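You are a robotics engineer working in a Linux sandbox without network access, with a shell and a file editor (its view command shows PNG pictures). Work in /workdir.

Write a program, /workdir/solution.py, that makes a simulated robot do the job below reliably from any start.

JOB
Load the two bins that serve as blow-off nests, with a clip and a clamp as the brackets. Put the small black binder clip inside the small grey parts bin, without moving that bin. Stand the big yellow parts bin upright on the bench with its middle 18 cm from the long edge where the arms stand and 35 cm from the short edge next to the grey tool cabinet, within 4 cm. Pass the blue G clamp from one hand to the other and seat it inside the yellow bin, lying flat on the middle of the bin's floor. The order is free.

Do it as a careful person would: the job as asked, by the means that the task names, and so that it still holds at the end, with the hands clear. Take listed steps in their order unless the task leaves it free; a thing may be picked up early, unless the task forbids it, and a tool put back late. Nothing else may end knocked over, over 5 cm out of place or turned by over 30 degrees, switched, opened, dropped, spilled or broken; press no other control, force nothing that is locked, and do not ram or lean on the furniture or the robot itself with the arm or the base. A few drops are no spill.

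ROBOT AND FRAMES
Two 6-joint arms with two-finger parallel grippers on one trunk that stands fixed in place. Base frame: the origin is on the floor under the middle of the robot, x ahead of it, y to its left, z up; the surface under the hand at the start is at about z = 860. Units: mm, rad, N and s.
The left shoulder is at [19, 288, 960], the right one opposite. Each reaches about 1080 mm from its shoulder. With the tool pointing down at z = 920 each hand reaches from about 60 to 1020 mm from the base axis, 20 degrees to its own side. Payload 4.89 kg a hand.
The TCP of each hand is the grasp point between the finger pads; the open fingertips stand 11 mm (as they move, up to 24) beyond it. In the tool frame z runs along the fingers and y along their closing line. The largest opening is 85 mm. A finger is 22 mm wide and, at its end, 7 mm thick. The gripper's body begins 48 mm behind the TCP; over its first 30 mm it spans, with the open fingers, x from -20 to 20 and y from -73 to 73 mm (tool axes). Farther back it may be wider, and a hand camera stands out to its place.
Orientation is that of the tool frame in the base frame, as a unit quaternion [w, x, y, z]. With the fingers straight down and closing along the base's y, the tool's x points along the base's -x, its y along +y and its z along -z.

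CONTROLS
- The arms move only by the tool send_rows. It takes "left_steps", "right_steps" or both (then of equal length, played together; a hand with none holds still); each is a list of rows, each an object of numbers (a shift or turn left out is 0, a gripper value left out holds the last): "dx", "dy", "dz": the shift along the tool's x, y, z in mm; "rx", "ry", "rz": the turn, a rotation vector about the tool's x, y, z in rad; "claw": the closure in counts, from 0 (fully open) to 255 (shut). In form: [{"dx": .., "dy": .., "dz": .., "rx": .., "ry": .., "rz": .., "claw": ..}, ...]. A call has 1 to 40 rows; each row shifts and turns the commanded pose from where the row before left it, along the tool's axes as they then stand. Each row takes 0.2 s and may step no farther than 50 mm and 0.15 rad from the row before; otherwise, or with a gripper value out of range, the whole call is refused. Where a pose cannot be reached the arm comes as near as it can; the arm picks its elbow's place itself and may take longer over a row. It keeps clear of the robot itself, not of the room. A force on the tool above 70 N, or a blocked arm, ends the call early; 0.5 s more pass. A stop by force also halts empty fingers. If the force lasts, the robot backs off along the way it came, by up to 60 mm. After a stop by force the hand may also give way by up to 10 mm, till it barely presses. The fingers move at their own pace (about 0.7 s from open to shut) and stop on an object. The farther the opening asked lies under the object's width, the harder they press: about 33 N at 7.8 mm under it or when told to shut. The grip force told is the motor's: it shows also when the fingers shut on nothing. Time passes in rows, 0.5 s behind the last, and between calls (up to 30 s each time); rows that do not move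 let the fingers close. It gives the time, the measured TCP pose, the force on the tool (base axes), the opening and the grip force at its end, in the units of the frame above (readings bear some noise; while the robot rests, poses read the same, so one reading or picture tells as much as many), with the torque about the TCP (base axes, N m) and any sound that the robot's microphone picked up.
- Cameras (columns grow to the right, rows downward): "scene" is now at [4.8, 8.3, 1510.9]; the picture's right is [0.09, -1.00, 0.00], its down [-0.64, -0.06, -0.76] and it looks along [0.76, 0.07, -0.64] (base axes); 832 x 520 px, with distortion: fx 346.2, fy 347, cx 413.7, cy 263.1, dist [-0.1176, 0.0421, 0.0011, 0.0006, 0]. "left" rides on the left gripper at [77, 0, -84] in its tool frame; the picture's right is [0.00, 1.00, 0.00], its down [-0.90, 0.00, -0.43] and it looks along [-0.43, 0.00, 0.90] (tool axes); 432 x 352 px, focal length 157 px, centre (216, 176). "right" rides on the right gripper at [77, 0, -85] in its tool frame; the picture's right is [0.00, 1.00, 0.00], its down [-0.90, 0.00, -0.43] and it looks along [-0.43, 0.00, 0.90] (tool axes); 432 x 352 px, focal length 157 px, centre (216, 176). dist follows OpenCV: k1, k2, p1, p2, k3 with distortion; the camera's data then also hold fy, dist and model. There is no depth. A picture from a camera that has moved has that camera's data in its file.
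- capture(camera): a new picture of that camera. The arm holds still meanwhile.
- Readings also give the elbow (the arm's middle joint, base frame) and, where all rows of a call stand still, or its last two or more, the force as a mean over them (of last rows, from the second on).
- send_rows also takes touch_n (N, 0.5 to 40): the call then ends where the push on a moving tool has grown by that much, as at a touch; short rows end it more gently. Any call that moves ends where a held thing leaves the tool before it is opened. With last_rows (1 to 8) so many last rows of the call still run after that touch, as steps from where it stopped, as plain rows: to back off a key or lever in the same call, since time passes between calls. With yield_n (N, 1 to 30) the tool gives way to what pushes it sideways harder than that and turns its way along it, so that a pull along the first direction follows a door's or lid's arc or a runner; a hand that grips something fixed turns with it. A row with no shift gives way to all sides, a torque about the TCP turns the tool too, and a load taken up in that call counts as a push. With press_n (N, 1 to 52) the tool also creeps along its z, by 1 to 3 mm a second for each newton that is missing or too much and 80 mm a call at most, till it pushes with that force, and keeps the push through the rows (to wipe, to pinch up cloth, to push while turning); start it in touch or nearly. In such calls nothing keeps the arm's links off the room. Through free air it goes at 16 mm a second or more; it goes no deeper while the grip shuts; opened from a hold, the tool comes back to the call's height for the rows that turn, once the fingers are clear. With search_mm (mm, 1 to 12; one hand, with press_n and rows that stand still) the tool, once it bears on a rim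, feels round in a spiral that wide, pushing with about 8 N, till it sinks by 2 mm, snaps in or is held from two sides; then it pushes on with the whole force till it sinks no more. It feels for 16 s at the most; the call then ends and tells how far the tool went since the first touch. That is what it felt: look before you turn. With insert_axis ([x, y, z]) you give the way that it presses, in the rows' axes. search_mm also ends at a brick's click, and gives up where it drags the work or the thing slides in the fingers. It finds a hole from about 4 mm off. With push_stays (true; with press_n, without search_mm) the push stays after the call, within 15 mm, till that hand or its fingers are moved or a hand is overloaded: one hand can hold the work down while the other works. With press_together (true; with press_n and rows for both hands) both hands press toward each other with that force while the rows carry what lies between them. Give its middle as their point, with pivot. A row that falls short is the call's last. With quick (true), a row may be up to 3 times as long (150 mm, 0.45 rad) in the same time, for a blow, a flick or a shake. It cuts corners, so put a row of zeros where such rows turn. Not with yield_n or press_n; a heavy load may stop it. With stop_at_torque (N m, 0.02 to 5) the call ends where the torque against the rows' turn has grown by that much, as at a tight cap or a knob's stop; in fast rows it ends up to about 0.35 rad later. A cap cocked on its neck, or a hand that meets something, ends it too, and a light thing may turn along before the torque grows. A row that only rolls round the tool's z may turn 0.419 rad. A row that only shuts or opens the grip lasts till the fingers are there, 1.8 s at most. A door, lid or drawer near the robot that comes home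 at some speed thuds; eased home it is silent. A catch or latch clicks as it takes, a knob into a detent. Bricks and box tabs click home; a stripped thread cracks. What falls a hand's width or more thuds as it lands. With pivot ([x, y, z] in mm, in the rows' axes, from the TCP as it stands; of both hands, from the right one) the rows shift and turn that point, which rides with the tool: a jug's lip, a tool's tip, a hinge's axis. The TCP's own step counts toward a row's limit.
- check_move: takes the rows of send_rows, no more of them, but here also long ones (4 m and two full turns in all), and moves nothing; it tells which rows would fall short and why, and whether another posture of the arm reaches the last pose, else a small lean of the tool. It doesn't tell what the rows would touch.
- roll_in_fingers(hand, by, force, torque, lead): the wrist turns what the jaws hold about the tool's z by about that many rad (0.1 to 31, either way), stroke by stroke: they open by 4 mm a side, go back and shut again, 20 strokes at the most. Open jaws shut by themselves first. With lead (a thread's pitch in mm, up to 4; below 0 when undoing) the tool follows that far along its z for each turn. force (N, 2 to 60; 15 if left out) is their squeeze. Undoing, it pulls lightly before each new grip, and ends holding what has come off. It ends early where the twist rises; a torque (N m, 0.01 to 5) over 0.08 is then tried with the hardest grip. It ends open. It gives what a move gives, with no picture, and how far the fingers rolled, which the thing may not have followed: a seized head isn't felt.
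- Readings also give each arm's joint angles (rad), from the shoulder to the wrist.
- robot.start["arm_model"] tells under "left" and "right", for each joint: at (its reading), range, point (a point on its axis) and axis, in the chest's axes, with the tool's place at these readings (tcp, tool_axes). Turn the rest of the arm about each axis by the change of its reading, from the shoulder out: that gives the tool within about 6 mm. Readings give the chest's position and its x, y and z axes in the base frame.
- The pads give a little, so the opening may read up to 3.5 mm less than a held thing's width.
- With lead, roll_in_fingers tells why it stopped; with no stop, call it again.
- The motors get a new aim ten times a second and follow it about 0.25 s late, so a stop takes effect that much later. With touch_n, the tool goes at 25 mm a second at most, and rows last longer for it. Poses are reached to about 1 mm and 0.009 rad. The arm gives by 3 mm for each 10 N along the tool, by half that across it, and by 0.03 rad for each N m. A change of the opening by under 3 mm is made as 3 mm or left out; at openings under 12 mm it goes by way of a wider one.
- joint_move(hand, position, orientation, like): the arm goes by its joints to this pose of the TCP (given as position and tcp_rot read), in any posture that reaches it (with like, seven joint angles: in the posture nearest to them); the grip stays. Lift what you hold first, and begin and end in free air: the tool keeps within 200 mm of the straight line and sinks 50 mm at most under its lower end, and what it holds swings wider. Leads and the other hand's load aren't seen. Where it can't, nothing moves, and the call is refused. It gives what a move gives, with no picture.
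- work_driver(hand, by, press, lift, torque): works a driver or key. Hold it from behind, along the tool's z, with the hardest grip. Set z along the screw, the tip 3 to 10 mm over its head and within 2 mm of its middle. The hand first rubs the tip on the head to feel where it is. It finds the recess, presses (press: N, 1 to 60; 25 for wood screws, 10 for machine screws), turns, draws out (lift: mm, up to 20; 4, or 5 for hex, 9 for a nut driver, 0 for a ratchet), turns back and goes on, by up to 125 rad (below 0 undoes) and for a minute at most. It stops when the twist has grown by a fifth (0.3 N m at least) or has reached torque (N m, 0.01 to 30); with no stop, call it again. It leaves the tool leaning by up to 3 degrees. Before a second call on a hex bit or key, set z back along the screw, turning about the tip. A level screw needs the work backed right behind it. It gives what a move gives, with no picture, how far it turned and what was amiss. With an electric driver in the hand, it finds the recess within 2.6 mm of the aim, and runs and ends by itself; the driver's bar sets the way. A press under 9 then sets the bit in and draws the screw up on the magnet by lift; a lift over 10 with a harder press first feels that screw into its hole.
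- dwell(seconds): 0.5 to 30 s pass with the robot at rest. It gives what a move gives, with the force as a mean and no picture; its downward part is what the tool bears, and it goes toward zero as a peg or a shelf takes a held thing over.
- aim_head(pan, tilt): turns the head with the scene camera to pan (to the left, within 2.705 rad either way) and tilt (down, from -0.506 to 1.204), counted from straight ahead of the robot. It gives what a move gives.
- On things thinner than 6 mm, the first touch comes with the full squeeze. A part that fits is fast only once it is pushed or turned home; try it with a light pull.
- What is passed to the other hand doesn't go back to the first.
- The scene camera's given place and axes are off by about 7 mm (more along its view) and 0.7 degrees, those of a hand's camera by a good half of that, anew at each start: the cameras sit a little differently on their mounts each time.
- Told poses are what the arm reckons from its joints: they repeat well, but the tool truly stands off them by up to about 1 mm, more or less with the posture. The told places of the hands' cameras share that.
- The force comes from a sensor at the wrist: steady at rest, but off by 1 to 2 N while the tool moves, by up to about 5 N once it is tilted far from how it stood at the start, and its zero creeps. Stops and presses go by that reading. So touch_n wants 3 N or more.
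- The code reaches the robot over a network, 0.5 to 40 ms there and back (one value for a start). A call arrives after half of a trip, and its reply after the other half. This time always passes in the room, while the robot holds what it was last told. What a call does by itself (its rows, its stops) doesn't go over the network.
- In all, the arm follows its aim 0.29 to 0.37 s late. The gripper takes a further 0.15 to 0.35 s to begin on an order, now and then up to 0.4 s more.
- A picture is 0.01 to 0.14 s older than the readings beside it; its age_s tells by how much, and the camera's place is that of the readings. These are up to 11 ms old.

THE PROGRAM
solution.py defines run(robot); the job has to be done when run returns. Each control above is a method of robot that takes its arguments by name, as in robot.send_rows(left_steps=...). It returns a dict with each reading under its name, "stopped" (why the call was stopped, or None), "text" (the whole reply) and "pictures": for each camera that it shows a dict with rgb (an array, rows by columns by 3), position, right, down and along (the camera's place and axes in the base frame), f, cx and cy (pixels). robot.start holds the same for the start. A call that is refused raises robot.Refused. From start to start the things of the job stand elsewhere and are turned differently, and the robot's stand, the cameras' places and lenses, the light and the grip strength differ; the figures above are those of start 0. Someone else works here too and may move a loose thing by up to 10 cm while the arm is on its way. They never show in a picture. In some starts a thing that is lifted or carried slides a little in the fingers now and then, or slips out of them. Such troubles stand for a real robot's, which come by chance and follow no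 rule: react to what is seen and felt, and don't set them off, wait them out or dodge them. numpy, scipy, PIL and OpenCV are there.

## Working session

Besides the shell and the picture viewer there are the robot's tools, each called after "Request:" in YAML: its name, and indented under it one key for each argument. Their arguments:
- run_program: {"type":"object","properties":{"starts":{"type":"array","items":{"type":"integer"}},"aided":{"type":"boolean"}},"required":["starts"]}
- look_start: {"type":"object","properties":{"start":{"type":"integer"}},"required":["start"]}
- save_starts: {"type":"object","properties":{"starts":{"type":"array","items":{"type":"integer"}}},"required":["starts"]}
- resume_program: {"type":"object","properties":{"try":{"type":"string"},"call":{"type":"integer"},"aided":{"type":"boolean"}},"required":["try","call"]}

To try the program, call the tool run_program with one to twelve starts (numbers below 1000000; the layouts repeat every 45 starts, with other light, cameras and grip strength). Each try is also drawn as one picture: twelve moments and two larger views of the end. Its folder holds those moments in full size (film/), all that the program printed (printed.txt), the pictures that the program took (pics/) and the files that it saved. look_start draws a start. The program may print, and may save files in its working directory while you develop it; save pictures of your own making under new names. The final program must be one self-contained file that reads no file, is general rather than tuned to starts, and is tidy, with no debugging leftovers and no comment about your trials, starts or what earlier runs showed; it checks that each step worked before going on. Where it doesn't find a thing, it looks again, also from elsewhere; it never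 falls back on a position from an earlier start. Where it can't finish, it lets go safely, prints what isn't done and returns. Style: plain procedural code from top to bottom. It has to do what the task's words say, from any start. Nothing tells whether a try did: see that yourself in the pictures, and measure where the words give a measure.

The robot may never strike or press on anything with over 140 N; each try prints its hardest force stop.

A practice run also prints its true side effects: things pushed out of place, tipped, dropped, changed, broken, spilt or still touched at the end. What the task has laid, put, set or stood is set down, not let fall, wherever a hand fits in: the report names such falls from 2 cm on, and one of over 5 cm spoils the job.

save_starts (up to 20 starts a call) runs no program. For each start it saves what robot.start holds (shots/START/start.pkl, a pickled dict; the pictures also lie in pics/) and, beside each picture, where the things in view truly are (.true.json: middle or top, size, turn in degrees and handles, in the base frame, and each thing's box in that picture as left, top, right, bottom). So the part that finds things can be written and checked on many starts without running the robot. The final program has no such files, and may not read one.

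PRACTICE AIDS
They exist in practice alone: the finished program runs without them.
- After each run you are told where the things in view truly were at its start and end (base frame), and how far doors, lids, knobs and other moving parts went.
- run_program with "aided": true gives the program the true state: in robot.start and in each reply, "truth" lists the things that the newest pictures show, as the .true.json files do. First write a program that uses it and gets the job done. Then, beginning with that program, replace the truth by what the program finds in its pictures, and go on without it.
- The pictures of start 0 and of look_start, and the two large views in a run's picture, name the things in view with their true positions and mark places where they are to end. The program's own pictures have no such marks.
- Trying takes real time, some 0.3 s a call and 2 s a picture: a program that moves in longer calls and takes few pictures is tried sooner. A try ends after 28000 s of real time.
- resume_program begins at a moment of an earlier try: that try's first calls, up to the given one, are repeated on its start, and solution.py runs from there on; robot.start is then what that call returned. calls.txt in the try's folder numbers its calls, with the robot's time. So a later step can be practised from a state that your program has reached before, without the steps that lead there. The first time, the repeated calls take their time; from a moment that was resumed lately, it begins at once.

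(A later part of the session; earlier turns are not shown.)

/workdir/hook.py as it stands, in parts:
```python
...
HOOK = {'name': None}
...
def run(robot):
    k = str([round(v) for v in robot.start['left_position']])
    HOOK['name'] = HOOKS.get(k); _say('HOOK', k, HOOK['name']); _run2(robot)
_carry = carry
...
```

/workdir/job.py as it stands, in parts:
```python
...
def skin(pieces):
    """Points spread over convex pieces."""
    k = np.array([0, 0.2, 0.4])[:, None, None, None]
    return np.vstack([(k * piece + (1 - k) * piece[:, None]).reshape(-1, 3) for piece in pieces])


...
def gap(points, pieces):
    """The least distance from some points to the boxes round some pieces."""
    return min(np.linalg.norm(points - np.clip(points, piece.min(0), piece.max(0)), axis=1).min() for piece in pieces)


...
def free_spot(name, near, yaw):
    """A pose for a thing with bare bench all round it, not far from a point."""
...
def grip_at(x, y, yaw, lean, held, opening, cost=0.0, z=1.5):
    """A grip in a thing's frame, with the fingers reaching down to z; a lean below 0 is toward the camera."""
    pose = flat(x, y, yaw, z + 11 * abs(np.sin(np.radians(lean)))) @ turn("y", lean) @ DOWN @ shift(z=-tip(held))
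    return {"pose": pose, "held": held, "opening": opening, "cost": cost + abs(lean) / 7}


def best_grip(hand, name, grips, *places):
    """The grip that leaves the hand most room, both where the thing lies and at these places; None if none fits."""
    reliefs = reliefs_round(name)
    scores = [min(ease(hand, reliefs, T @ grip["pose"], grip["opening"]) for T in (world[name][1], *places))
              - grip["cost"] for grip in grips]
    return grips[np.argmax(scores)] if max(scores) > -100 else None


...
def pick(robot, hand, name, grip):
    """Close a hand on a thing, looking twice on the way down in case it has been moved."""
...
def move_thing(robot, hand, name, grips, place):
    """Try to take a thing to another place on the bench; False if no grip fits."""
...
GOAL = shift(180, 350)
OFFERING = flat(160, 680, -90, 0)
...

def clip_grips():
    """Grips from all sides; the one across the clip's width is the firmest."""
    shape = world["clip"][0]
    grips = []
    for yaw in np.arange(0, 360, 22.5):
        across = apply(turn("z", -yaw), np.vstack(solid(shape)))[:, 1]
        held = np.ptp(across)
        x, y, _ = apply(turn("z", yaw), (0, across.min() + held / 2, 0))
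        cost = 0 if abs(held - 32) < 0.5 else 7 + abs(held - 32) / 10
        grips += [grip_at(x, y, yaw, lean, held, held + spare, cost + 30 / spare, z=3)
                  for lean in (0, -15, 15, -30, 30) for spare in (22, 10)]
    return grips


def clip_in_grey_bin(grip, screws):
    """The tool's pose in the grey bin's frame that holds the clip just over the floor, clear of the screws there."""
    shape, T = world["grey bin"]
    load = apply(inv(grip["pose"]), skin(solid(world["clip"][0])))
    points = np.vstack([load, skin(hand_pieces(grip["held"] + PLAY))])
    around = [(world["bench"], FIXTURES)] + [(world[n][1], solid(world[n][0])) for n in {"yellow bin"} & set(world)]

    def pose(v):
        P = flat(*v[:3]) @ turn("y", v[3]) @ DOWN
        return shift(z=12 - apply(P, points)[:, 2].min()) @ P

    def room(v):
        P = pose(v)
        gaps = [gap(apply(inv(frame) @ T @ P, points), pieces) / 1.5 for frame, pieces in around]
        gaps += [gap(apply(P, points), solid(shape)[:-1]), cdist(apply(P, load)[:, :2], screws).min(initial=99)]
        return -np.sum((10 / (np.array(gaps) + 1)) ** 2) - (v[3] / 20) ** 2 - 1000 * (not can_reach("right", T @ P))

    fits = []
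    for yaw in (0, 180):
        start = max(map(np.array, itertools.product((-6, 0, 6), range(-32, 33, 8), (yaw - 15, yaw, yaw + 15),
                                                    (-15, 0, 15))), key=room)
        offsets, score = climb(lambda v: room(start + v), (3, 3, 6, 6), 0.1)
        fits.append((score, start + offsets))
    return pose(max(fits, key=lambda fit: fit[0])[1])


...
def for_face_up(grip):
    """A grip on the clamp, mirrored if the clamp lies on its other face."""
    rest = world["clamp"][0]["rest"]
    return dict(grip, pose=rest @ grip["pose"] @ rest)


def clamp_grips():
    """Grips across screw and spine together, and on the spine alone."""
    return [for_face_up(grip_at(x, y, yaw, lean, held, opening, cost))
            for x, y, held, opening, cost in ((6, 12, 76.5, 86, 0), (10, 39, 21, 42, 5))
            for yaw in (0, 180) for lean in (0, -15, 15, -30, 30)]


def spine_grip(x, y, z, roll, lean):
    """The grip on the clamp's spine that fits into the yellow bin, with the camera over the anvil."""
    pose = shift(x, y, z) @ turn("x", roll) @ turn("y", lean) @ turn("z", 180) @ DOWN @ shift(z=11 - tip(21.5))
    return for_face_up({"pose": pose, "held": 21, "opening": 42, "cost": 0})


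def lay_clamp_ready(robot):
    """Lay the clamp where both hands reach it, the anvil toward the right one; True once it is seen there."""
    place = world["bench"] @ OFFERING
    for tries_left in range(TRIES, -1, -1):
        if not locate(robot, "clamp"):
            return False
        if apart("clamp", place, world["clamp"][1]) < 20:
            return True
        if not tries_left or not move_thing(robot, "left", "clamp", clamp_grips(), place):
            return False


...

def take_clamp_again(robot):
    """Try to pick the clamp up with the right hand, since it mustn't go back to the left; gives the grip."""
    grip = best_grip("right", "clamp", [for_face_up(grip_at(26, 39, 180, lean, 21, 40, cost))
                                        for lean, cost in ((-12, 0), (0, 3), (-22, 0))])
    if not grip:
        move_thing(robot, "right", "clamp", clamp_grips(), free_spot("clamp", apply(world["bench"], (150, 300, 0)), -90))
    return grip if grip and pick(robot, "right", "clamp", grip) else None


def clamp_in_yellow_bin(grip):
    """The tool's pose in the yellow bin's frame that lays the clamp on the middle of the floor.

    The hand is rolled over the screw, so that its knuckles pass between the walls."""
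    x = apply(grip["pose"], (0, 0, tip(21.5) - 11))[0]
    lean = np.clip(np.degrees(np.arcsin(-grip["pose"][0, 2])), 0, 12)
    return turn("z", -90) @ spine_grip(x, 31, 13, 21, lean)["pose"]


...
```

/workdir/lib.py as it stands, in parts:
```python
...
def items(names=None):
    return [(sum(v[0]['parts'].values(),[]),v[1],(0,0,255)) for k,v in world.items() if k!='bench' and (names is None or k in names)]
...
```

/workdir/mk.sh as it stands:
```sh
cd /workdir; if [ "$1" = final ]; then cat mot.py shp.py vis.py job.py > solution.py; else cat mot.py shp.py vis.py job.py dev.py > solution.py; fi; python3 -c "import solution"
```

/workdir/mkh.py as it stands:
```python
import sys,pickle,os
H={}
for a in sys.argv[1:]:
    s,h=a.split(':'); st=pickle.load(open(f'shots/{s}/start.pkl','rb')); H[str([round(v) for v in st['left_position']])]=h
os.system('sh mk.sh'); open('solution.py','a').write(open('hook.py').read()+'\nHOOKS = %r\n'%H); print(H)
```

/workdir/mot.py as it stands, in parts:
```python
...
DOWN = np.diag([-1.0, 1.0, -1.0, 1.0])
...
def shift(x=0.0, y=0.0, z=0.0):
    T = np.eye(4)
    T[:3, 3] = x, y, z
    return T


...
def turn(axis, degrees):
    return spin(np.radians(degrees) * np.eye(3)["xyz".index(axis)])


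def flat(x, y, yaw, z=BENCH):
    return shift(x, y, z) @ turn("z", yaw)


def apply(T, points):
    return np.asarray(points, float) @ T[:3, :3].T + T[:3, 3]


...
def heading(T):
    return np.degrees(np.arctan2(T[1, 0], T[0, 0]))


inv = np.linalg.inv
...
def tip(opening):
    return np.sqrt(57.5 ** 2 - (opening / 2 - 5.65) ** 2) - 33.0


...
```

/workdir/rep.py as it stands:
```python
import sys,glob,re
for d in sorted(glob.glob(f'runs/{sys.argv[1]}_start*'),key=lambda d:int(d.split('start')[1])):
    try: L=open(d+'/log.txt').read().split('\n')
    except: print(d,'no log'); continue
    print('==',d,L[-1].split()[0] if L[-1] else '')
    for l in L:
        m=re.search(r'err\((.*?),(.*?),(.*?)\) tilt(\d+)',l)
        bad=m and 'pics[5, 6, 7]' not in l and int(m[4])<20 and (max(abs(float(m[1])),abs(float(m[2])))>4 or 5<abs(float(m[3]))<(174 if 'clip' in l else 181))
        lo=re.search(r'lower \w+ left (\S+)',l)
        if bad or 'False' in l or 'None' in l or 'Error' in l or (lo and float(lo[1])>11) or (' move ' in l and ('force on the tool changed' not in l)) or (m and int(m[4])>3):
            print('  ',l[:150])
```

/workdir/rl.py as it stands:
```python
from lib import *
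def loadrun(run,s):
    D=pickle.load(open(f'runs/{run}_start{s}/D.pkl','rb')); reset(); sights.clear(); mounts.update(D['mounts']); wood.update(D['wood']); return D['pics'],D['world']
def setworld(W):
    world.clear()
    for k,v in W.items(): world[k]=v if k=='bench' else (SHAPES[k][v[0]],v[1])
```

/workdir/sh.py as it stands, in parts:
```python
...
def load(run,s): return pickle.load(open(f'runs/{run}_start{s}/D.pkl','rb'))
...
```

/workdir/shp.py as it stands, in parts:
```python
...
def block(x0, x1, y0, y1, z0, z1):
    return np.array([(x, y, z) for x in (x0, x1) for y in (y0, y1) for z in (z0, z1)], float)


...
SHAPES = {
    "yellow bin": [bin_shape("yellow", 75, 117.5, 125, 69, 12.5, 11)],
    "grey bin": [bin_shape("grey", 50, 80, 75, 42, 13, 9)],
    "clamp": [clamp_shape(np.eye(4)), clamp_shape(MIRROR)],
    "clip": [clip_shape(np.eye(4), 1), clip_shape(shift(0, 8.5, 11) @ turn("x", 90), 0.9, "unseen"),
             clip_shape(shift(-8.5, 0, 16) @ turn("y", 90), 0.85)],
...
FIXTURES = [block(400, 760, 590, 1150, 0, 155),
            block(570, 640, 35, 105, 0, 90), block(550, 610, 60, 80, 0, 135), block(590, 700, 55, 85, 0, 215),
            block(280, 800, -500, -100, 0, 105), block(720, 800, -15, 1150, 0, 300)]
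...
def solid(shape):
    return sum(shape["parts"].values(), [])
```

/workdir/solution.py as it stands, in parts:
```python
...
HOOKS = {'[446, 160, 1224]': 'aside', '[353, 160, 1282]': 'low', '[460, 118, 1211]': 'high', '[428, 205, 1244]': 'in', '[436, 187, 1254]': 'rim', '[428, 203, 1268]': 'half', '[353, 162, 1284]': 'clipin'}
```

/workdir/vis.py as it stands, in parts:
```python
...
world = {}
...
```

```bash
cd /workdir && python3 - <<'E'
s=open('job.py').read()
old=s[s.index('def clip_grips'):s.index('def clip_in_grey_bin')]
new='''def clip_grips():
    """Grips from all sides; the one across the clip's width is the firmest."""
    points = np.vstack(solid(world["clip"][0]))
    grips = []
    for yaw, lean, spare in itertools.product(np.arange(0, 360, 22.5), (0, -15, 15, -30, 30), (22, 10)):
        across = apply(turn("z", -yaw), points)[:, 1]
        held = np.ptp(across)
        x, y, _ = apply(turn("z", yaw), (-lean / 5, across.min() + held / 2, 0))
        cost = 30 / spare + (0 if abs(held - 32) < 0.5 else 7 + abs(held - 32) / 10)
        grips.append(grip_at(x, y, yaw, lean, held, held + spare, cost, z=3 - abs(lean) / 20))
    return grips


'''
s=s.replace(old,new)
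old=s[s.index('def clamp_grips'):s.index('def lay_clamp_ready')]
new='''def clamp_grips():
    """Grips across screw and spine together, on the spine alone, and on the arm that holds the screw."""
    places = ((6, 12, 0, 76.5, 86, 0), (10, 39, 0, 21, 42, 5), (-37, 4, 90, 22, 42, 9))
    return [for_face_up(grip_at(x, y, yaw + half_turn, lean, held, opening, cost))
            for x, y, yaw, held, opening, cost in places for half_turn in (0, 180) for lean in (0, -15, 15, -30, 30)]


def spine_grip(x, y, z, roll, lean, depth=11):
    """A grip that fits into the yellow bin: the fingertips reach so deep past the spine, the camera over the anvil."""
    pose = shift(x, y, z) @ turn("x", roll) @ turn("y", lean) @ turn("z", 180) @ DOWN @ shift(z=depth - tip(21.5))
    return for_face_up({"pose": pose, "held": 21, "opening": 20 + 2 * depth + 4 * (depth < 11), "cost": lean / 3})


'''
new=new.replace('''"opening": 20 + 2 * depth + 4 * (depth < 11), "cost": lean / 3''','''"opening": 42 if depth > 10 else 34, "cost": lean / 3''')
s=s.replace(old,new)
old=s[s.index('def take_clamp_again'):s.index('def clamp_in_yellow_bin')]
new='''def take_clamp_again(robot):
    """Try to pick the clamp up with the right hand, since it mustn't go back to the left; gives the grip."""
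    grip = best_grip("right", "clamp", [spine_grip(20, 39, 10.7, 12, lean, 6 - lean / 5) for lean in (0, 8)])
    if not grip:
        spot = free_spot("clamp", apply(world["bench"], (150, 300, 0)), -90)
        move_thing(robot, "right", "clamp", clamp_grips(), spot)
    return grip if grip and pick(robot, "right", "clamp", grip) else None


'''
s=s.replace(old,new)
open('job.py','w').write(s)
E
cat > mc.py <<'E'
from rl import *
import sys,glob
from multiprocessing import Pool
L=[]
for d in sorted(glob.glob('shots/*')):
    import json
    T=[t for f in glob.glob(d+'/pics/*.true.json') for t in json.load(open(f))] if 0 else None
W0=[]
import re
for d in sorted(glob.glob('runs/01[1-4]_start*')):
    run,s=re.search(r'(\d+)_start(\d+)',d).groups(); P,W=loadrun(run,s); W0.append((s,P[9]['world']))
W0=list(dict(W0).items())
def dist(name,T):
    pts=apply(T,skin(solid(SHAPES[name][0])))
    g=[gap(apply(inv(world['bench']),pts),FIXTURES)]+[gap(apply(inv(world[n][1]),pts),[block(*np.c_[np.vstack(solid(world[n][0])).min(0),np.vstack(solid(world[n][0])).max(0)].ravel())]) for n in world if n not in('bench',name)]
    b=apply(inv(world['bench']),T[:3,3])
    return min(g) if b[:2].min()>(20 if name=='clip' else 50) else 0
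def one(a):
    name,i=a; rng=np.random.default_rng(i); s,W=W0[i%len(W0)]; setworld(W)
    if name!='clip': world.pop('clip')
    if name=='yellow bin': world['clamp']=(SHAPES['clamp'][0],world['bench']@OFFERING)
    T0=world[name][1]
    for _ in range(5000):
        a=rng.uniform(0,7); r=rng.uniform(0,150 if name=='clip' else 110)
        T=flat(T0[0,3]+r*np.cos(a),T0[1,3]+r*np.sin(a),rng.uniform(0,360)); d=dist(name,T)
        if 4<d<(45 if name=='clip' else 999): break
    else: return None
    world[name]=(SHAPES[name][0],T)
    if name=='clip': g=best_grip('right',name,clip_grips())
    elif name=='clamp': g=best_grip('left',name,clamp_grips(),world['bench']@OFFERING)
    else: g=best_grip('right',name,[grip_at(x, 0, yaw, 0, 3, 40, z=99) for x in (73.5, -73.5) for yaw in (90, -90)],world['bench']@GOAL)
    return round(d),(round(g['held']),round(np.degrees(np.arccos(-g['pose'][2,2])))) if g else None,apply(inv(world['bench']),T[:3,3]).round()[:2].tolist(),round(heading(T))
from collections import Counter
for name in sys.argv[1:]:
    with Pool(2) as p: R=[r for r in p.map(one,[(name,i) for i in range(150)]) if r]
    print(name,len(R),Counter(r[1] for r in R).most_common()); print([r for r in R if not r[1]])
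E
time python3 mc.py clip clamp "yellow bin"
```

```text
clip 144 [((32, 0), 63), ((32, 15), 26), ((32, 30), 21), ((49, 15), 9), ((47, 15), 7), ((49, 30), 6), ((47, 30), 6), ((47, 0), 3), ((52, 30), 2), ((49, 0), 1)]
[]
clamp 150 [((76, 0), 150)]
[]
yellow bin 150 [((3, 0), 150)]
[]
real	0m40.985s
user	1m17.627s
sys	0m1.802s
```

```bash
cd /workdir && cat >> hook.py <<'E'
_cg = clip_grips
def clip_grips():
    h = HOOK.get('clip') or ''; G = _cg()
    lean = lambda g: np.degrees(np.arcsin(-g['pose'][:2, 2]))
    if h == 'len': return [g for g in G if abs(g['held'] - 47) < 0.3]
    if h == 'len30': return [g for g in G if abs(g['held'] - 47) < 0.3 and np.linalg.norm(lean(g)) > 25]
    if h == 'obl': return [g for g in G if 48 < g['held'] < 50]
    if h == 'obl2': return [g for g in G if 33 < g['held'] < 46]
    if h == 'leanA': return [g for g in G if abs(g['held'] - 32) < 0.3 and lean(g)[1] > 25]
    if h == 'leanB': return [g for g in G if abs(g['held'] - 32) < 0.3 and lean(g)[1] < -25]
    return G
E
python3 - <<'E'
s=open('/workdir/hook.py').read()
s=s.replace("HOOK['name'] = HOOKS.get(k);","HOOK['name'], HOOK['clip'] = (HOOKS.get(k, '') + '+').split('+')[:2];")
open('/workdir/hook.py','w').write(s)
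E
python3 mkh.py 26:aside+len 27:low+obl 28:high+leanA 29:aside+leanB 8:high+len30 21:low+obl2 && python3 -c "import solution"
```

```text
{'[489, 273, 1241]': 'aside+len', '[507, 239, 1225]': 'low+obl', '[442, 170, 1214]': 'high+leanA', '[374, 103, 1243]': 'aside+leanB', '[460, 118, 1211]': 'high+len30', '[451, 146, 1214]': 'low+obl2'}
```

Request:
run_program:
  starts: [26,27,28,29,8,21]
  aided: true

```text
start 26: the program ran to its end; ended at 770 s after 342 calls; force stops 1, the hardest at 70 N; side effects: none; picture: runs/015_start26/film.png
truly, at the start (base frame, mm): binder clip middle [315.0, 259.0, 868.0], turned -36.0 degrees; parts bin middle [662.0, -256.0, 897.0], turned 140.0 degrees; parts bin middle [431.0, -147.0, 922.0], turned -18.0 degrees; workbench front strip top [410.0, 500.0, 860.0], turned -90.0 degrees; g clamp middle [374.0, 451.0, 873.0], turned 140.0 degrees; blue scoring disc middle [601.0, 181.0, 861.0], turned -50.0 degrees; yellow disc left wing middle [576.0, -109.0, 861.0], turned to -0.0 degrees (shut 0.0, open 50.0); yellow scoring disc middle [607.0, -120.0, 861.0], turned 110.0 degrees; blue disc right wing middle [595.0, 148.0, 861.0], turned to -0.0 degrees (shut 0.0, open 50.0); blue disc left wing middle [635.0, 181.0, 861.0], turned to -0.0 degrees (shut 0.0, open 50.0); yellow disc left tip middle [580.0, -84.0, 861.0], turned to -0.0 degrees (shut 0.0, open 50.0); hand wheel middle [818.0, 225.0, 982.0], turned to -0.0 degrees (shut 0.0, open 360.0); blue disc right tip middle [619.0, 140.0, 861.0], turned to -0.0 degrees (shut 0.0, open 50.0); yellow disc right wing middle [624.0, -91.0, 861.0], turned to -0.0 degrees (shut 0.0, open 50.0); small hex key middle [592.0, 119.0, 861.0], turned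 -75.0 degrees; blue disc left tip middle [639.0, 156.0, 861.0], turned to -0.0 degrees (shut 0.0, open 50.0)
truly, at the end (base frame, mm): binder clip middle [678.0, -254.0, 872.0], turned 162.0 degrees; parts bin middle [662.0, -256.0, 897.0], turned 140.0 degrees; parts bin middle [459.0, -3.0, 923.0], turned 0.0 degrees; workbench front strip top [410.0, 500.0, 860.0], turned -90.0 degrees; g clamp middle [457.0, -3.0, 877.0], turned -90.0 degrees; yellow disc left wing middle [576.0, -109.0, 861.0], turned to -0.0 degrees (shut 0.0, open 50.0); yellow scoring disc middle [607.0, -120.0, 861.0], turned 110.0 degrees; light test card middle [585.0, 830.0, 860.0], its own corners [[558.0, 873.0, 860.0], [564.0, 783.0, 860.0], [612.0, 787.0, 860.0], [606.0, 876.0, 860.0]], 100% lying open; left anvil wheel middle [750.0, 639.0, 912.0], turned to -0.0 degrees (shut 0.0, open 360.0); yellow disc left tip middle [580.0, -84.0, 861.0], turned to -0.0 degrees (shut 0.0, open 50.0); plain shaft middle [750.0, 500.0, 912.0], turned to -0.0 degrees (shut 0.0, open 360.0); yellow disc right wing middle [624.0, -91.0, 861.0], turned to -0.0 degrees (shut 0.0, open 50.0)
truly, parts that move: yellow disc left wing turns from 0 (shut) to 50 (open) degrees: -0 at the start, -0 to -0 on the way, -0 at the end; blue disc right wing turns from 0 (shut) to 50 (open) degrees: -0 at the start, -0 to -0 on the way, -0 at the end; blue disc left wing turns from 0 (shut) to 50 (open) degrees: -0 at the start, -0 to -0 on the way, -0 at the end; yellow disc left tip turns from 0 (shut) to 50 (open) degrees: -0 at the start, -0 to -0 on the way, -0 at the end; hand wheel turns from 0 (shut) to 360 (open) degrees: -0 at the start, -0 to -0 on the way, -0 at the end; blue disc right tip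 turns from 0 (shut) to 50 (open) degrees: -0 at the start, -0 to -0 on the way, -0 at the end; yellow disc right wing turns from 0 (shut) to 50 (open) degrees: -0 at the start, -0 to -0 on the way, -0 at the end; blue disc left tip turns from 0 (shut) to 50 (open) degrees: -0 at the start, -0 to -0 on the way, -0 at the end

start 27: the program ran to its end; ended at 378 s after 161 calls; force stops 0; side effects: none; picture: runs/015_start27/film.png
truly, at the start (base frame, mm): binder clip middle [589.0, 200.0, 868.0], turned -54.0 degrees; parts bin middle [875.0, -263.0, 897.0], turned 0.0 degrees; parts bin middle [480.0, -225.0, 922.0], turned -115.0 degrees; workbench front strip top [510.0, 500.0, 860.0], turned -90.0 degrees; g clamp middle [471.0, 375.0, 873.0], turned 128.0 degrees; yellow disc left wing middle [676.0, -109.0, 861.0], turned to -0.0 degrees (shut 0.0, open 50.0); blue scoring disc middle [701.0, 181.0, 861.0], turned -50.0 degrees; blue disc right wing middle [695.0, 148.0, 861.0], turned to -0.0 degrees (shut 0.0, open 50.0); yellow disc left tip middle [680.0, -84.0, 861.0], turned to -0.0 degrees (shut 0.0, open 50.0); yellow scoring disc middle [707.0, -120.0, 861.0], turned 110.0 degrees; small hex key middle [692.0, 119.0, 861.0], turned -75.0 degrees; blue disc right tip middle [719.0, 140.0, 861.0], turned to -0.0 degrees (shut 0.0, open 50.0); blue disc left wing middle [735.0, 181.0, 861.0], turned to -0.0 degrees (shut 0.0, open 50.0); yellow disc right tip middle [705.0, -75.0, 861.0], turned to -0.0 degrees (shut 0.0, open 50.0); blue disc left tip middle [739.0, 156.0, 861.0], turned to -0.0 degrees (shut 0.0, open 50.0); yellow disc right wing middle [724.0, -91.0, 861.0], turned to -0.0 degrees (shut 0.0, open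 50.0)
truly, at the end (base frame, mm): parts bin middle [876.0, -264.0, 897.0], turned 1.0 degrees; parts bin middle [557.0, -2.0, 923.0], turned 0.0 degrees; workbench front strip top [510.0, 500.0, 860.0], turned -90.0 degrees; g clamp middle [552.0, -2.0, 877.0], turned -90.0 degrees
truly, parts that move: yellow disc left wing turns from 0 (shut) to 50 (open) degrees: -0 at the start, -0 to -0 on the way, -0 at the end; blue disc right wing turns from 0 (shut) to 50 (open) degrees: -0 at the start, -0 to -0 on the way, -0 at the end; yellow disc left tip turns from 0 (shut) to 50 (open) degrees: -0 at the start, -0 to -0 on the way, -0 at the end; blue disc right tip turns from 0 (shut) to 50 (open) degrees: -0 at the start, -0 to -0 on the way, -0 at the end; blue disc left wing turns from 0 (shut) to 50 (open) degrees: -0 at the start, -0 to -0 on the way, -0 at the end; yellow disc right tip turns from 0 (shut) to 50 (open) degrees: -0 at the start, -0 to -0 on the way, -0 at the end; blue disc left tip turns from 0 (shut) to 50 (open) degrees: -0 at the start, -0 to -0 on the way, -0 at the end; yellow disc right wing turns from 0 (shut) to 50 (open) degrees: -0 at the start, -0 to -0 on the way, -0 at the end

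start 28: the program ran to its end; ended at 428 s after 196 calls; force stops 0; side effects: none; picture: runs/015_start28/film.png
truly, at the start (base frame, mm): binder clip middle [605.0, 7.0, 868.0], turned -149.0 degrees; parts bin middle [817.0, -282.0, 897.0], turned 58.0 degrees; parts bin middle [491.0, -163.0, 922.0], turned 69.0 degrees; workbench front strip top [510.0, 500.0, 860.0], turned -90.0 degrees; g clamp middle [564.0, 459.0, 873.0], turned -147.0 degrees; yellow disc left wing middle [676.0, -109.0, 861.0], turned to -0.0 degrees (shut 0.0, open 50.0); yellow disc left tip middle [680.0, -84.0, 861.0], turned to -0.0 degrees (shut 0.0, open 50.0); yellow scoring disc middle [707.0, -120.0, 861.0], turned 110.0 degrees; small hex key middle [692.0, 119.0, 861.0], turned -75.0 degrees; blue disc right wing middle [695.0, 148.0, 861.0], turned to -0.0 degrees (shut 0.0, open 50.0); blue scoring disc middle [701.0, 181.0, 861.0], turned -50.0 degrees; yellow disc right tip middle [705.0, -75.0, 861.0], turned to -0.0 degrees (shut 0.0, open 50.0); yellow disc right wing middle [724.0, -91.0, 861.0], turned to -0.0 degrees (shut 0.0, open 50.0); blue disc right tip middle [719.0, 140.0, 861.0], turned to -0.0 degrees (shut 0.0, open 50.0)
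truly, at the end (base frame, mm): binder clip middle [858.0, -289.0, 872.0], turned -35.0 degrees; parts bin middle [817.0, -282.0, 897.0], turned 58.0 degrees; parts bin middle [559.0, 1.0, 923.0], turned 0.0 degrees; workbench front strip top [510.0, 500.0, 860.0], turned -90.0 degrees; g clamp middle [555.0, 0.0, 877.0], turned -90.0 degrees
truly, parts that move: yellow disc left wing turns from 0 (shut) to 50 (open) degrees: -0 at the start, -0 to -0 on the way, -0 at the end; yellow disc left tip turns from 0 (shut) to 50 (open) degrees: -0 at the start, -0 to -0 on the way, -0 at the end; blue disc right wing turns from 0 (shut) to 50 (open) degrees: -0 at the start, -0 to -0 on the way, -0 at the end; yellow disc right tip turns from 0 (shut) to 50 (open) degrees: -0 at the start, -0 to -0 on the way, -0 at the end; yellow disc right wing turns from 0 (shut) to 50 (open) degrees: -0 at the start, -0 to -0 on the way, -0 at the end; blue disc right tip turns from 0 (shut) to 50 (open) degrees: -0 at the start, -0 to -0 on the way, -0 at the end; blue disc left wing turns from 0 (shut) to 50 (open) degrees: -0 at the start, -0 to -0 on the way, -0 at the end; blue disc left tip turns from 0 (shut) to 50 (open) degrees: -0 at the start, -0 to -0 on the way, -0 at the end

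start 29: the program ran to its end; ended at 517 s after 229 calls; force stops 0; side effects: g clamp tipped; picture: runs/015_start29/film.png
truly, at the start (base frame, mm): binder clip middle [422.0, 200.0, 868.0], turned 2.0 degrees; parts bin middle [844.0, -243.0, 897.0], turned -7.0 degrees; parts bin middle [522.0, -212.0, 922.0], turned -102.0 degrees; workbench front strip top [510.0, 450.0, 860.0], turned -90.0 degrees; g clamp middle [507.0, 423.0, 873.0], turned 117.0 degrees
truly, at the end (base frame, mm): parts bin middle [844.0, -243.0, 897.0], turned -7.0 degrees; parts bin middle [555.0, -57.0, 923.0], turned -1.0 degrees; workbench front strip top [510.0, 450.0, 860.0], turned -90.0 degrees; g clamp middle [552.0, -59.0, 873.0], turned -92.0 degrees; yellow disc left wing middle [676.0, -159.0, 861.0], turned to -0.0 degrees (shut 0.0, open 50.0)
truly, parts that move: yellow disc left wing turns from 0 (shut) to 50 (open) degrees: -0 at the start, -0 to -0 on the way, -0 at the end; blue disc right wing turns from 0 (shut) to 50 (open) degrees: -0 at the start, -0 to 0.1 on the way, -0 at the end; blue disc left wing turns from 0 (shut) to 50 (open) degrees: -0 at the start, -0 to 0.5 on the way, -0 at the end; blue disc right tip turns from 0 (shut) to 50 (open) degrees: -0 at the start, -0 to -0 on the way, -0 at the end; blue disc left tip turns from 0 (shut) to 50 (open) degrees: -0 at the start, -0 to -0 on the way, -0 at the end; right anvil wheel turns from 0 (shut) to 360 (open) degrees: -0 at the start, -0 to -0 on the way, -0 at the end; hand wheel turns from 0 (shut) to 360 (open) degrees: -0 at the start, -0 to -0 on the way, -0 at the end; plain shaft turns from 0 (shut) to 360 (open) degrees: -0 at the start, -0 to -0 on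 the way, -0 at the end

start 8: the program ran to its end; ended at 390 s after 176 calls; force stops 0; side effects: none; picture: runs/015_start8/film.png
truly, at the start (base frame, mm): binder clip middle [509.0, 76.0, 868.0], turned 5.0 degrees; parts bin middle [903.0, -229.0, 897.0], turned 91.0 degrees; parts bin middle [474.0, -177.0, 922.0], turned 135.0 degrees; workbench front strip top [460.0, 450.0, 860.0], turned -90.0 degrees; g clamp middle [494.0, 379.0, 873.0], turned 28.0 degrees; yellow disc left wing middle [626.0, -159.0, 861.0], turned to -0.0 degrees (shut 0.0, open 50.0); yellow disc left tip middle [630.0, -134.0, 861.0], turned to -0.0 degrees (shut 0.0, open 50.0); yellow scoring disc middle [657.0, -170.0, 861.0], turned 110.0 degrees; yellow disc right tip middle [655.0, -125.0, 861.0], turned to -0.0 degrees (shut 0.0, open 50.0); yellow disc right wing middle [674.0, -141.0, 861.0], turned to -0.0 degrees (shut 0.0, open 50.0); small hex key middle [642.0, 69.0, 861.0], turned -75.0 degrees; blue disc right wing middle [645.0, 98.0, 861.0], turned to -0.0 degrees (shut 0.0, open 50.0); blue scoring disc middle [651.0, 131.0, 861.0], turned -50.0 degrees; blue disc right tip middle [669.0, 90.0, 861.0], turned to -0.0 degrees (shut 0.0, open 50.0); blue disc left wing middle [685.0, 131.0, 861.0], turned to -0.0 degrees (shut 0.0, open 50.0); blue disc left tip middle [689.0, 106.0, 861.0], turned to -0.0 degrees (shut 0.0, open 50.0)
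truly, at the end (base frame, mm): binder clip middle [922.0, -238.0, 875.0], turned -78.0 degrees; parts bin middle [903.0, -229.0, 897.0], turned 91.0 degrees; parts bin middle [510.0, -51.0, 923.0], turned 0.0 degrees; workbench front strip top [460.0, 450.0, 860.0], turned -90.0 degrees; g clamp middle [506.0, -53.0, 877.0], turned -90.0 degrees; yellow disc left wing middle [626.0, -159.0, 861.0], turned to -0.0 degrees (shut 0.0, open 50.0); light test card middle [635.0, 780.0, 860.0], its own corners [[608.0, 823.0, 860.0], [614.0, 733.0, 860.0], [662.0, 737.0, 860.0], [656.0, 826.0, 860.0]], 100% lying open; yellow scoring disc middle [657.0, -170.0, 861.0], turned 110.0 degrees; yellow disc left tip middle [630.0, -134.0, 861.0], turned to -0.0 degrees (shut 0.0, open 50.0); yellow disc right tip middle [655.0, -125.0, 861.0], turned to -0.0 degrees (shut 0.0, open 50.0); yellow disc right wing middle [674.0, -141.0, 861.0], turned to -0.0 degrees (shut 0.0, open 50.0)
truly, parts that move: yellow disc left wing turns from 0 (shut) to 50 (open) degrees: -0 at the start, -0 to -0 on the way, -0 at the end; yellow disc left tip turns from 0 (shut) to 50 (open) degrees: -0 at the start, -0 to -0 on the way, -0 at the end; yellow disc right tip turns from 0 (shut) to 50 (open) degrees: -0 at the start, -0 to -0 on the way, -0 at the end; yellow disc right wing turns from 0 (shut) to 50 (open) degrees: -0 at the start, -0 to -0 on the way, -0 at the end; blue disc right wing turns from 0 (shut) to 50 (open) degrees: -0 at the start, -0 to -0 on the way, -0 at the end; blue disc right tip turns from 0 (shut) to 50 (open) degrees: -0 at the start, -0 to -0 on the way, -0 at the end; blue disc left wing turns from 0 (shut) to 50 (open) degrees: -0 at the start, -0 to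 -0 on the way, -0 at the end; blue disc left tip turns from 0 (shut) to 50 (open) degrees: -0 at the start, -0 to -0 on the way, -0 at the end

start 21: the program ran to its end; ended at 423 s after 198 calls; force stops 0; side effects: none; picture: runs/015_start21/film.png
truly, at the start (base frame, mm): binder clip middle [507.0, 23.0, 868.0], turned 141.0 degrees; parts bin middle [678.0, -246.0, 897.0], turned 106.0 degrees; parts bin middle [402.0, -176.0, 922.0], turned -30.0 degrees; workbench front strip top [410.0, 500.0, 860.0], turned -90.0 degrees; g clamp middle [435.0, 391.0, 873.0], turned -131.0 degrees; small hex key middle [592.0, 119.0, 861.0], turned -75.0 degrees; blue disc right wing middle [595.0, 148.0, 861.0], turned to -0.0 degrees (shut 0.0, open 50.0); blue scoring disc middle [601.0, 181.0, 861.0], turned -50.0 degrees; blue disc right tip middle [619.0, 140.0, 861.0], turned to -0.0 degrees (shut 0.0, open 50.0); blue disc left wing middle [635.0, 181.0, 861.0], turned to -0.0 degrees (shut 0.0, open 50.0); blue disc left tip middle [639.0, 156.0, 861.0], turned to -0.0 degrees (shut 0.0, open 50.0); tommy bar middle [645.0, 30.0, 863.0], turned 8.0 degrees; yellow disc left tip middle [580.0, -84.0, 861.0], turned to -0.0 degrees (shut 0.0, open 50.0); yellow disc left wing middle [576.0, -109.0, 861.0], turned to -0.0 degrees (shut 0.0, open 50.0); hand wheel middle [818.0, 225.0, 982.0], turned to -0.0 degrees (shut 0.0, open 360.0); yellow disc right tip middle [605.0, -75.0, 861.0], turned to -0.0 degrees (shut 0.0, open 50.0)
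truly, at the end (base frame, mm): binder clip middle [706.0, -221.0, 872.0], turned 0.0 degrees; parts bin middle [678.0, -246.0, 897.0], turned 106.0 degrees; parts bin middle [459.0, 0.0, 923.0], turned 0.0 degrees; workbench front strip top [410.0, 500.0, 860.0], turned -90.0 degrees; g clamp middle [453.0, -2.0, 877.0], turned -90.0 degrees; yellow disc left wing middle [576.0, -109.0, 861.0], turned to -0.0 degrees (shut 0.0, open 50.0); light test card middle [585.0, 830.0, 860.0], its own corners [[558.0, 873.0, 860.0], [564.0, 783.0, 860.0], [612.0, 787.0, 860.0], [606.0, 876.0, 860.0]], 100% lying open; yellow scoring disc middle [607.0, -120.0, 861.0], turned 110.0 degrees; left anvil wheel middle [750.0, 639.0, 912.0], turned to -0.0 degrees (shut 0.0, open 360.0); yellow disc left tip middle [580.0, -84.0, 861.0], turned to -0.0 degrees (shut 0.0, open 50.0); plain shaft middle [750.0, 500.0, 912.0], turned to -0.0 degrees (shut 0.0, open 360.0); grooved roller middle [750.0, 491.0, 912.0], turned to -0.0 degrees (shut 0.0, open 360.0); roller sleeve middle [750.0, 491.0, 912.0], slid to 0.0 (shut 0.0, open 55.0)
truly, parts that move: blue disc right wing turns from 0 (shut) to 50 (open) degrees: -0 at the start, -0 to -0 on the way, -0 at the end; blue disc right tip turns from 0 (shut) to 50 (open) degrees: -0 at the start, -0 to -0 on the way, -0 at the end; blue disc left wing turns from 0 (shut) to 50 (open) degrees: -0 at the start, -0 to -0 on the way, -0 at the end; blue disc left tip turns from 0 (shut) to 50 (open) degrees: -0 at the start, -0 to -0 on the way, -0 at the end; yellow disc left tip turns from 0 (shut) to 50 (open) degrees: -0 at the start, -0 to -0 on the way, -0 at the end; yellow disc left wing turns from 0 (shut) to 50 (open) degrees: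 -0 at the start, -0 to -0 on the way, -0 at the end; hand wheel turns from 0 (shut) to 360 (open) degrees: -0 at the start, -0 to -0 on the way, -0 at the end; yellow disc right tip turns from 0 (shut) to 50 (open) degrees: -0 at the start, -0 to -0 on the way, -0 at the end
```

```bash
cd /workdir && python3 rep.py 015 | head -120
```

```text
== runs/015_start8 385
      55 move right to (876,-250,1105|30) off [ 0.2 -0.1 -3. ] 0deg w85.3 F[0.0, 0.1, -0.1]  
      70 still_there clip False pics[11] 
      70 pick right clip False w68.0 
     298 put_aside == None 
== runs/015_start21 419
      77 move right to (514,33,951|-155) off [-0.1  0.  -3.6] 0deg w0.0 F[-0.1, 0.1, -0.4] stopped in row 6 (right hand): the held thing left the tool; t
      77 carry clip False w0.0 
      84 put_aside == None 
     116 move right to (739,-98,951|-90) off [-1.171e+02  6.530e+01 -1.000e-01] 37deg w0.0 F[0.1, -0.3, -1.0] stopped in row 9 (right hand): the held thi
     116 carry clip False w0.0 
     123 put_aside == None 
     340 put_aside == None 
== runs/015_start26 766
      88 move right to (314,260,942|-39) off [ 0.8 -0.1 -7.1] 1deg w56.9 F[-0.2, -0.3, -0.2]  
      91 pick right clip False w56.9 
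     132 move right to (328,274,944|-41) off [ 0.   0.2 -4. ] 1deg w56.4 F[-0.5, -0.5, -0.4]  
     134 pick right clip False w56.4 
     175 move right to (346,295,950|-42) off [-0.1 -0.6 -8.8] 1deg w56.9 F[0.1, -0.5, 0.0]  
     178 pick right clip False w56.9 
     218 move right to (362,311,945|-44) off [ 0.9  0.2 -4.4] 0deg w56.9 F[0.3, -0.3, -0.6]  
     220 pick right clip False w56.9 
     243 move right to (378,328,1105|-46) off [-2.7 -0.2  1.6] 0deg w68.4 F[-0.1, -0.5, -0.3]  
     261 move right to (380,328,942|-47) off [-0.1 -0.2 -6.8] 1deg w57.1 F[0.3, -0.6, -0.4]  
     264 pick right clip False w57.1 
     305 move right to (395,342,950|-50) off [ 0.  -0.1 -9.6] 1deg w56.4 F[0.1, -0.4, -0.5]  
     307 pick right clip False w56.4 
     348 move right to (412,354,942|-54) off [ 0.4 -0.4 -6.9] 1deg w56.4 F[-0.2, -0.1, -0.5]  
     350 pick right clip False w56.4 
     365 best_grip right clip None 
     383 move left to (429,370,942|126) off [  1.    0.  -45.6] 0deg w0.0 F[-1.6, -0.1, 0.8] stopped in row 4 (left hand): the force on the tool passed i
     383 carry clip False w0.0 
     391 put_aside == None 
     398 put_clip == False [20s]
     562 lower right left 29.8 w20.8 F[-0.4, 1.4, -3.7] 
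     569 put_aside == None 
     580 best_grip right clamp None 
     724 move right to (492,388,925|-62) off [ 0.   0.3 -6. ] 1deg w22.1 F[0.0, 0.8, -0.5]  
== runs/015_start27 373
     286 put_aside == None 
     340 lower right left 12.9 w20.6 F[-0.7, 1.4, -5.6] 
== runs/015_start28 423
      70 still_there clip False pics[11] 
      70 pick right clip False w54.0 
     176 move left to (550,323,929|-90) off [-0.4 -0.9 -3.5] 0deg w85.1 F[-0.4, -0.4, -1.1]  
     297 put_aside == None 
     333 move right to (579,257,920|-63) off [0.4 1.  0.8] 0deg w0.0 F[0.2, 1.1, 0.4] stopped in row 5 (right hand): the held thing left the tool; the co
     333 carry clamp False w0.0 
     341 put_aside == None 
     415 move right to (848,-301,1105|150) off [-0.3 -0.4  3.1] 0deg w85.1 F[-0.1, 0.1, -0.7]  
== runs/015_start29 513
     298 put_aside == None 
     338 move right to (583,-72,1057|-90) off [-3.5 99.2  0.3] 3deg w0.0 F[0.6, 2.5, 0.1] stopped in row 10 (right hand): the held thing left the tool; t
     338 carry clamp False w0.0 
     344 put_aside == None 
     350 find clamp True pics[34] v1 (629,146,860|25) q0.82 err(-2.3,0.8,-1.1) tilt173 
     355 find clamp True pics[34, 35] v1 (628,146,860|25) q0.87 err(-2.3,1.3,-0.6) tilt173 
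     355 best_grip right clamp None 
     362 still_there clamp True pics[34, 35, 36] v1 (629,146,860|26) q0.89 err(-1.8,1.2,-0.3) tilt173 
     367 still_there clamp True pics[35, 36, 37] v1 (629,146,860|26) q0.90 err(-1.5,1.0,0.0) tilt173 
     375 move right to (639,138,966|-154) off [  0.2   0.1 -10.8] 0deg w54.8 F[0.5, 0.6, -1.1] stopped in row 6 (right hand): the held thing left the too
     375 carry clamp False w54.8 
     382 put_aside == None 
     390 find clamp True pics[39] v1 (630,146,860|26) q0.89 err(-2.4,1.7,-0.2) tilt173 
     390 best_grip right clamp None 
     396 still_there clamp True pics[39, 40] v1 (631,146,860|26) q0.89 err(-1.8,1.4,0.1) tilt173 
     401 still_there clamp True pics[39, 40, 41] v1 (631,146,860|27) q0.89 err(-1.5,1.2,0.6) tilt173 
     442 find clamp True pics[43] v1 (531,236,860|-92) q0.91 err(-1.5,1.6,-0.6) tilt171 
     450 move right to (495,217,1105|-92) off [ 2.7 -0.5  1.3] 0deg w34.4 F[0.7, 0.9, -0.5]  
     452 still_there clamp True pics[43, 44] v1 (529,237,860|-92) q0.94 err(-1.8,0.1,-0.8) tilt171 
     456 still_there clamp True pics[43, 44, 45] v1 (529,237,860|-92) q0.97 err(-1.8,0.3,-1.3) tilt171 
     483 lower right left 11.4 w0.0 F[0.4, 0.0, 5.2] 
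     489 move right to (530,-76,947|-91) off [-1.6 -0.1 -2.8] 0deg w30.8 F[-0.7, 0.5, -1.8]  
     499 find clamp True pics[48] v1 (552,-58,860|-92) q0.86 err(-1.5,-0.5,0.3) tilt171 
     513 find clamp True pics[48, 52] v1 (551,-57,860|-92) q0.84 err(-1.8,-0.7,0.1) tilt171 
```

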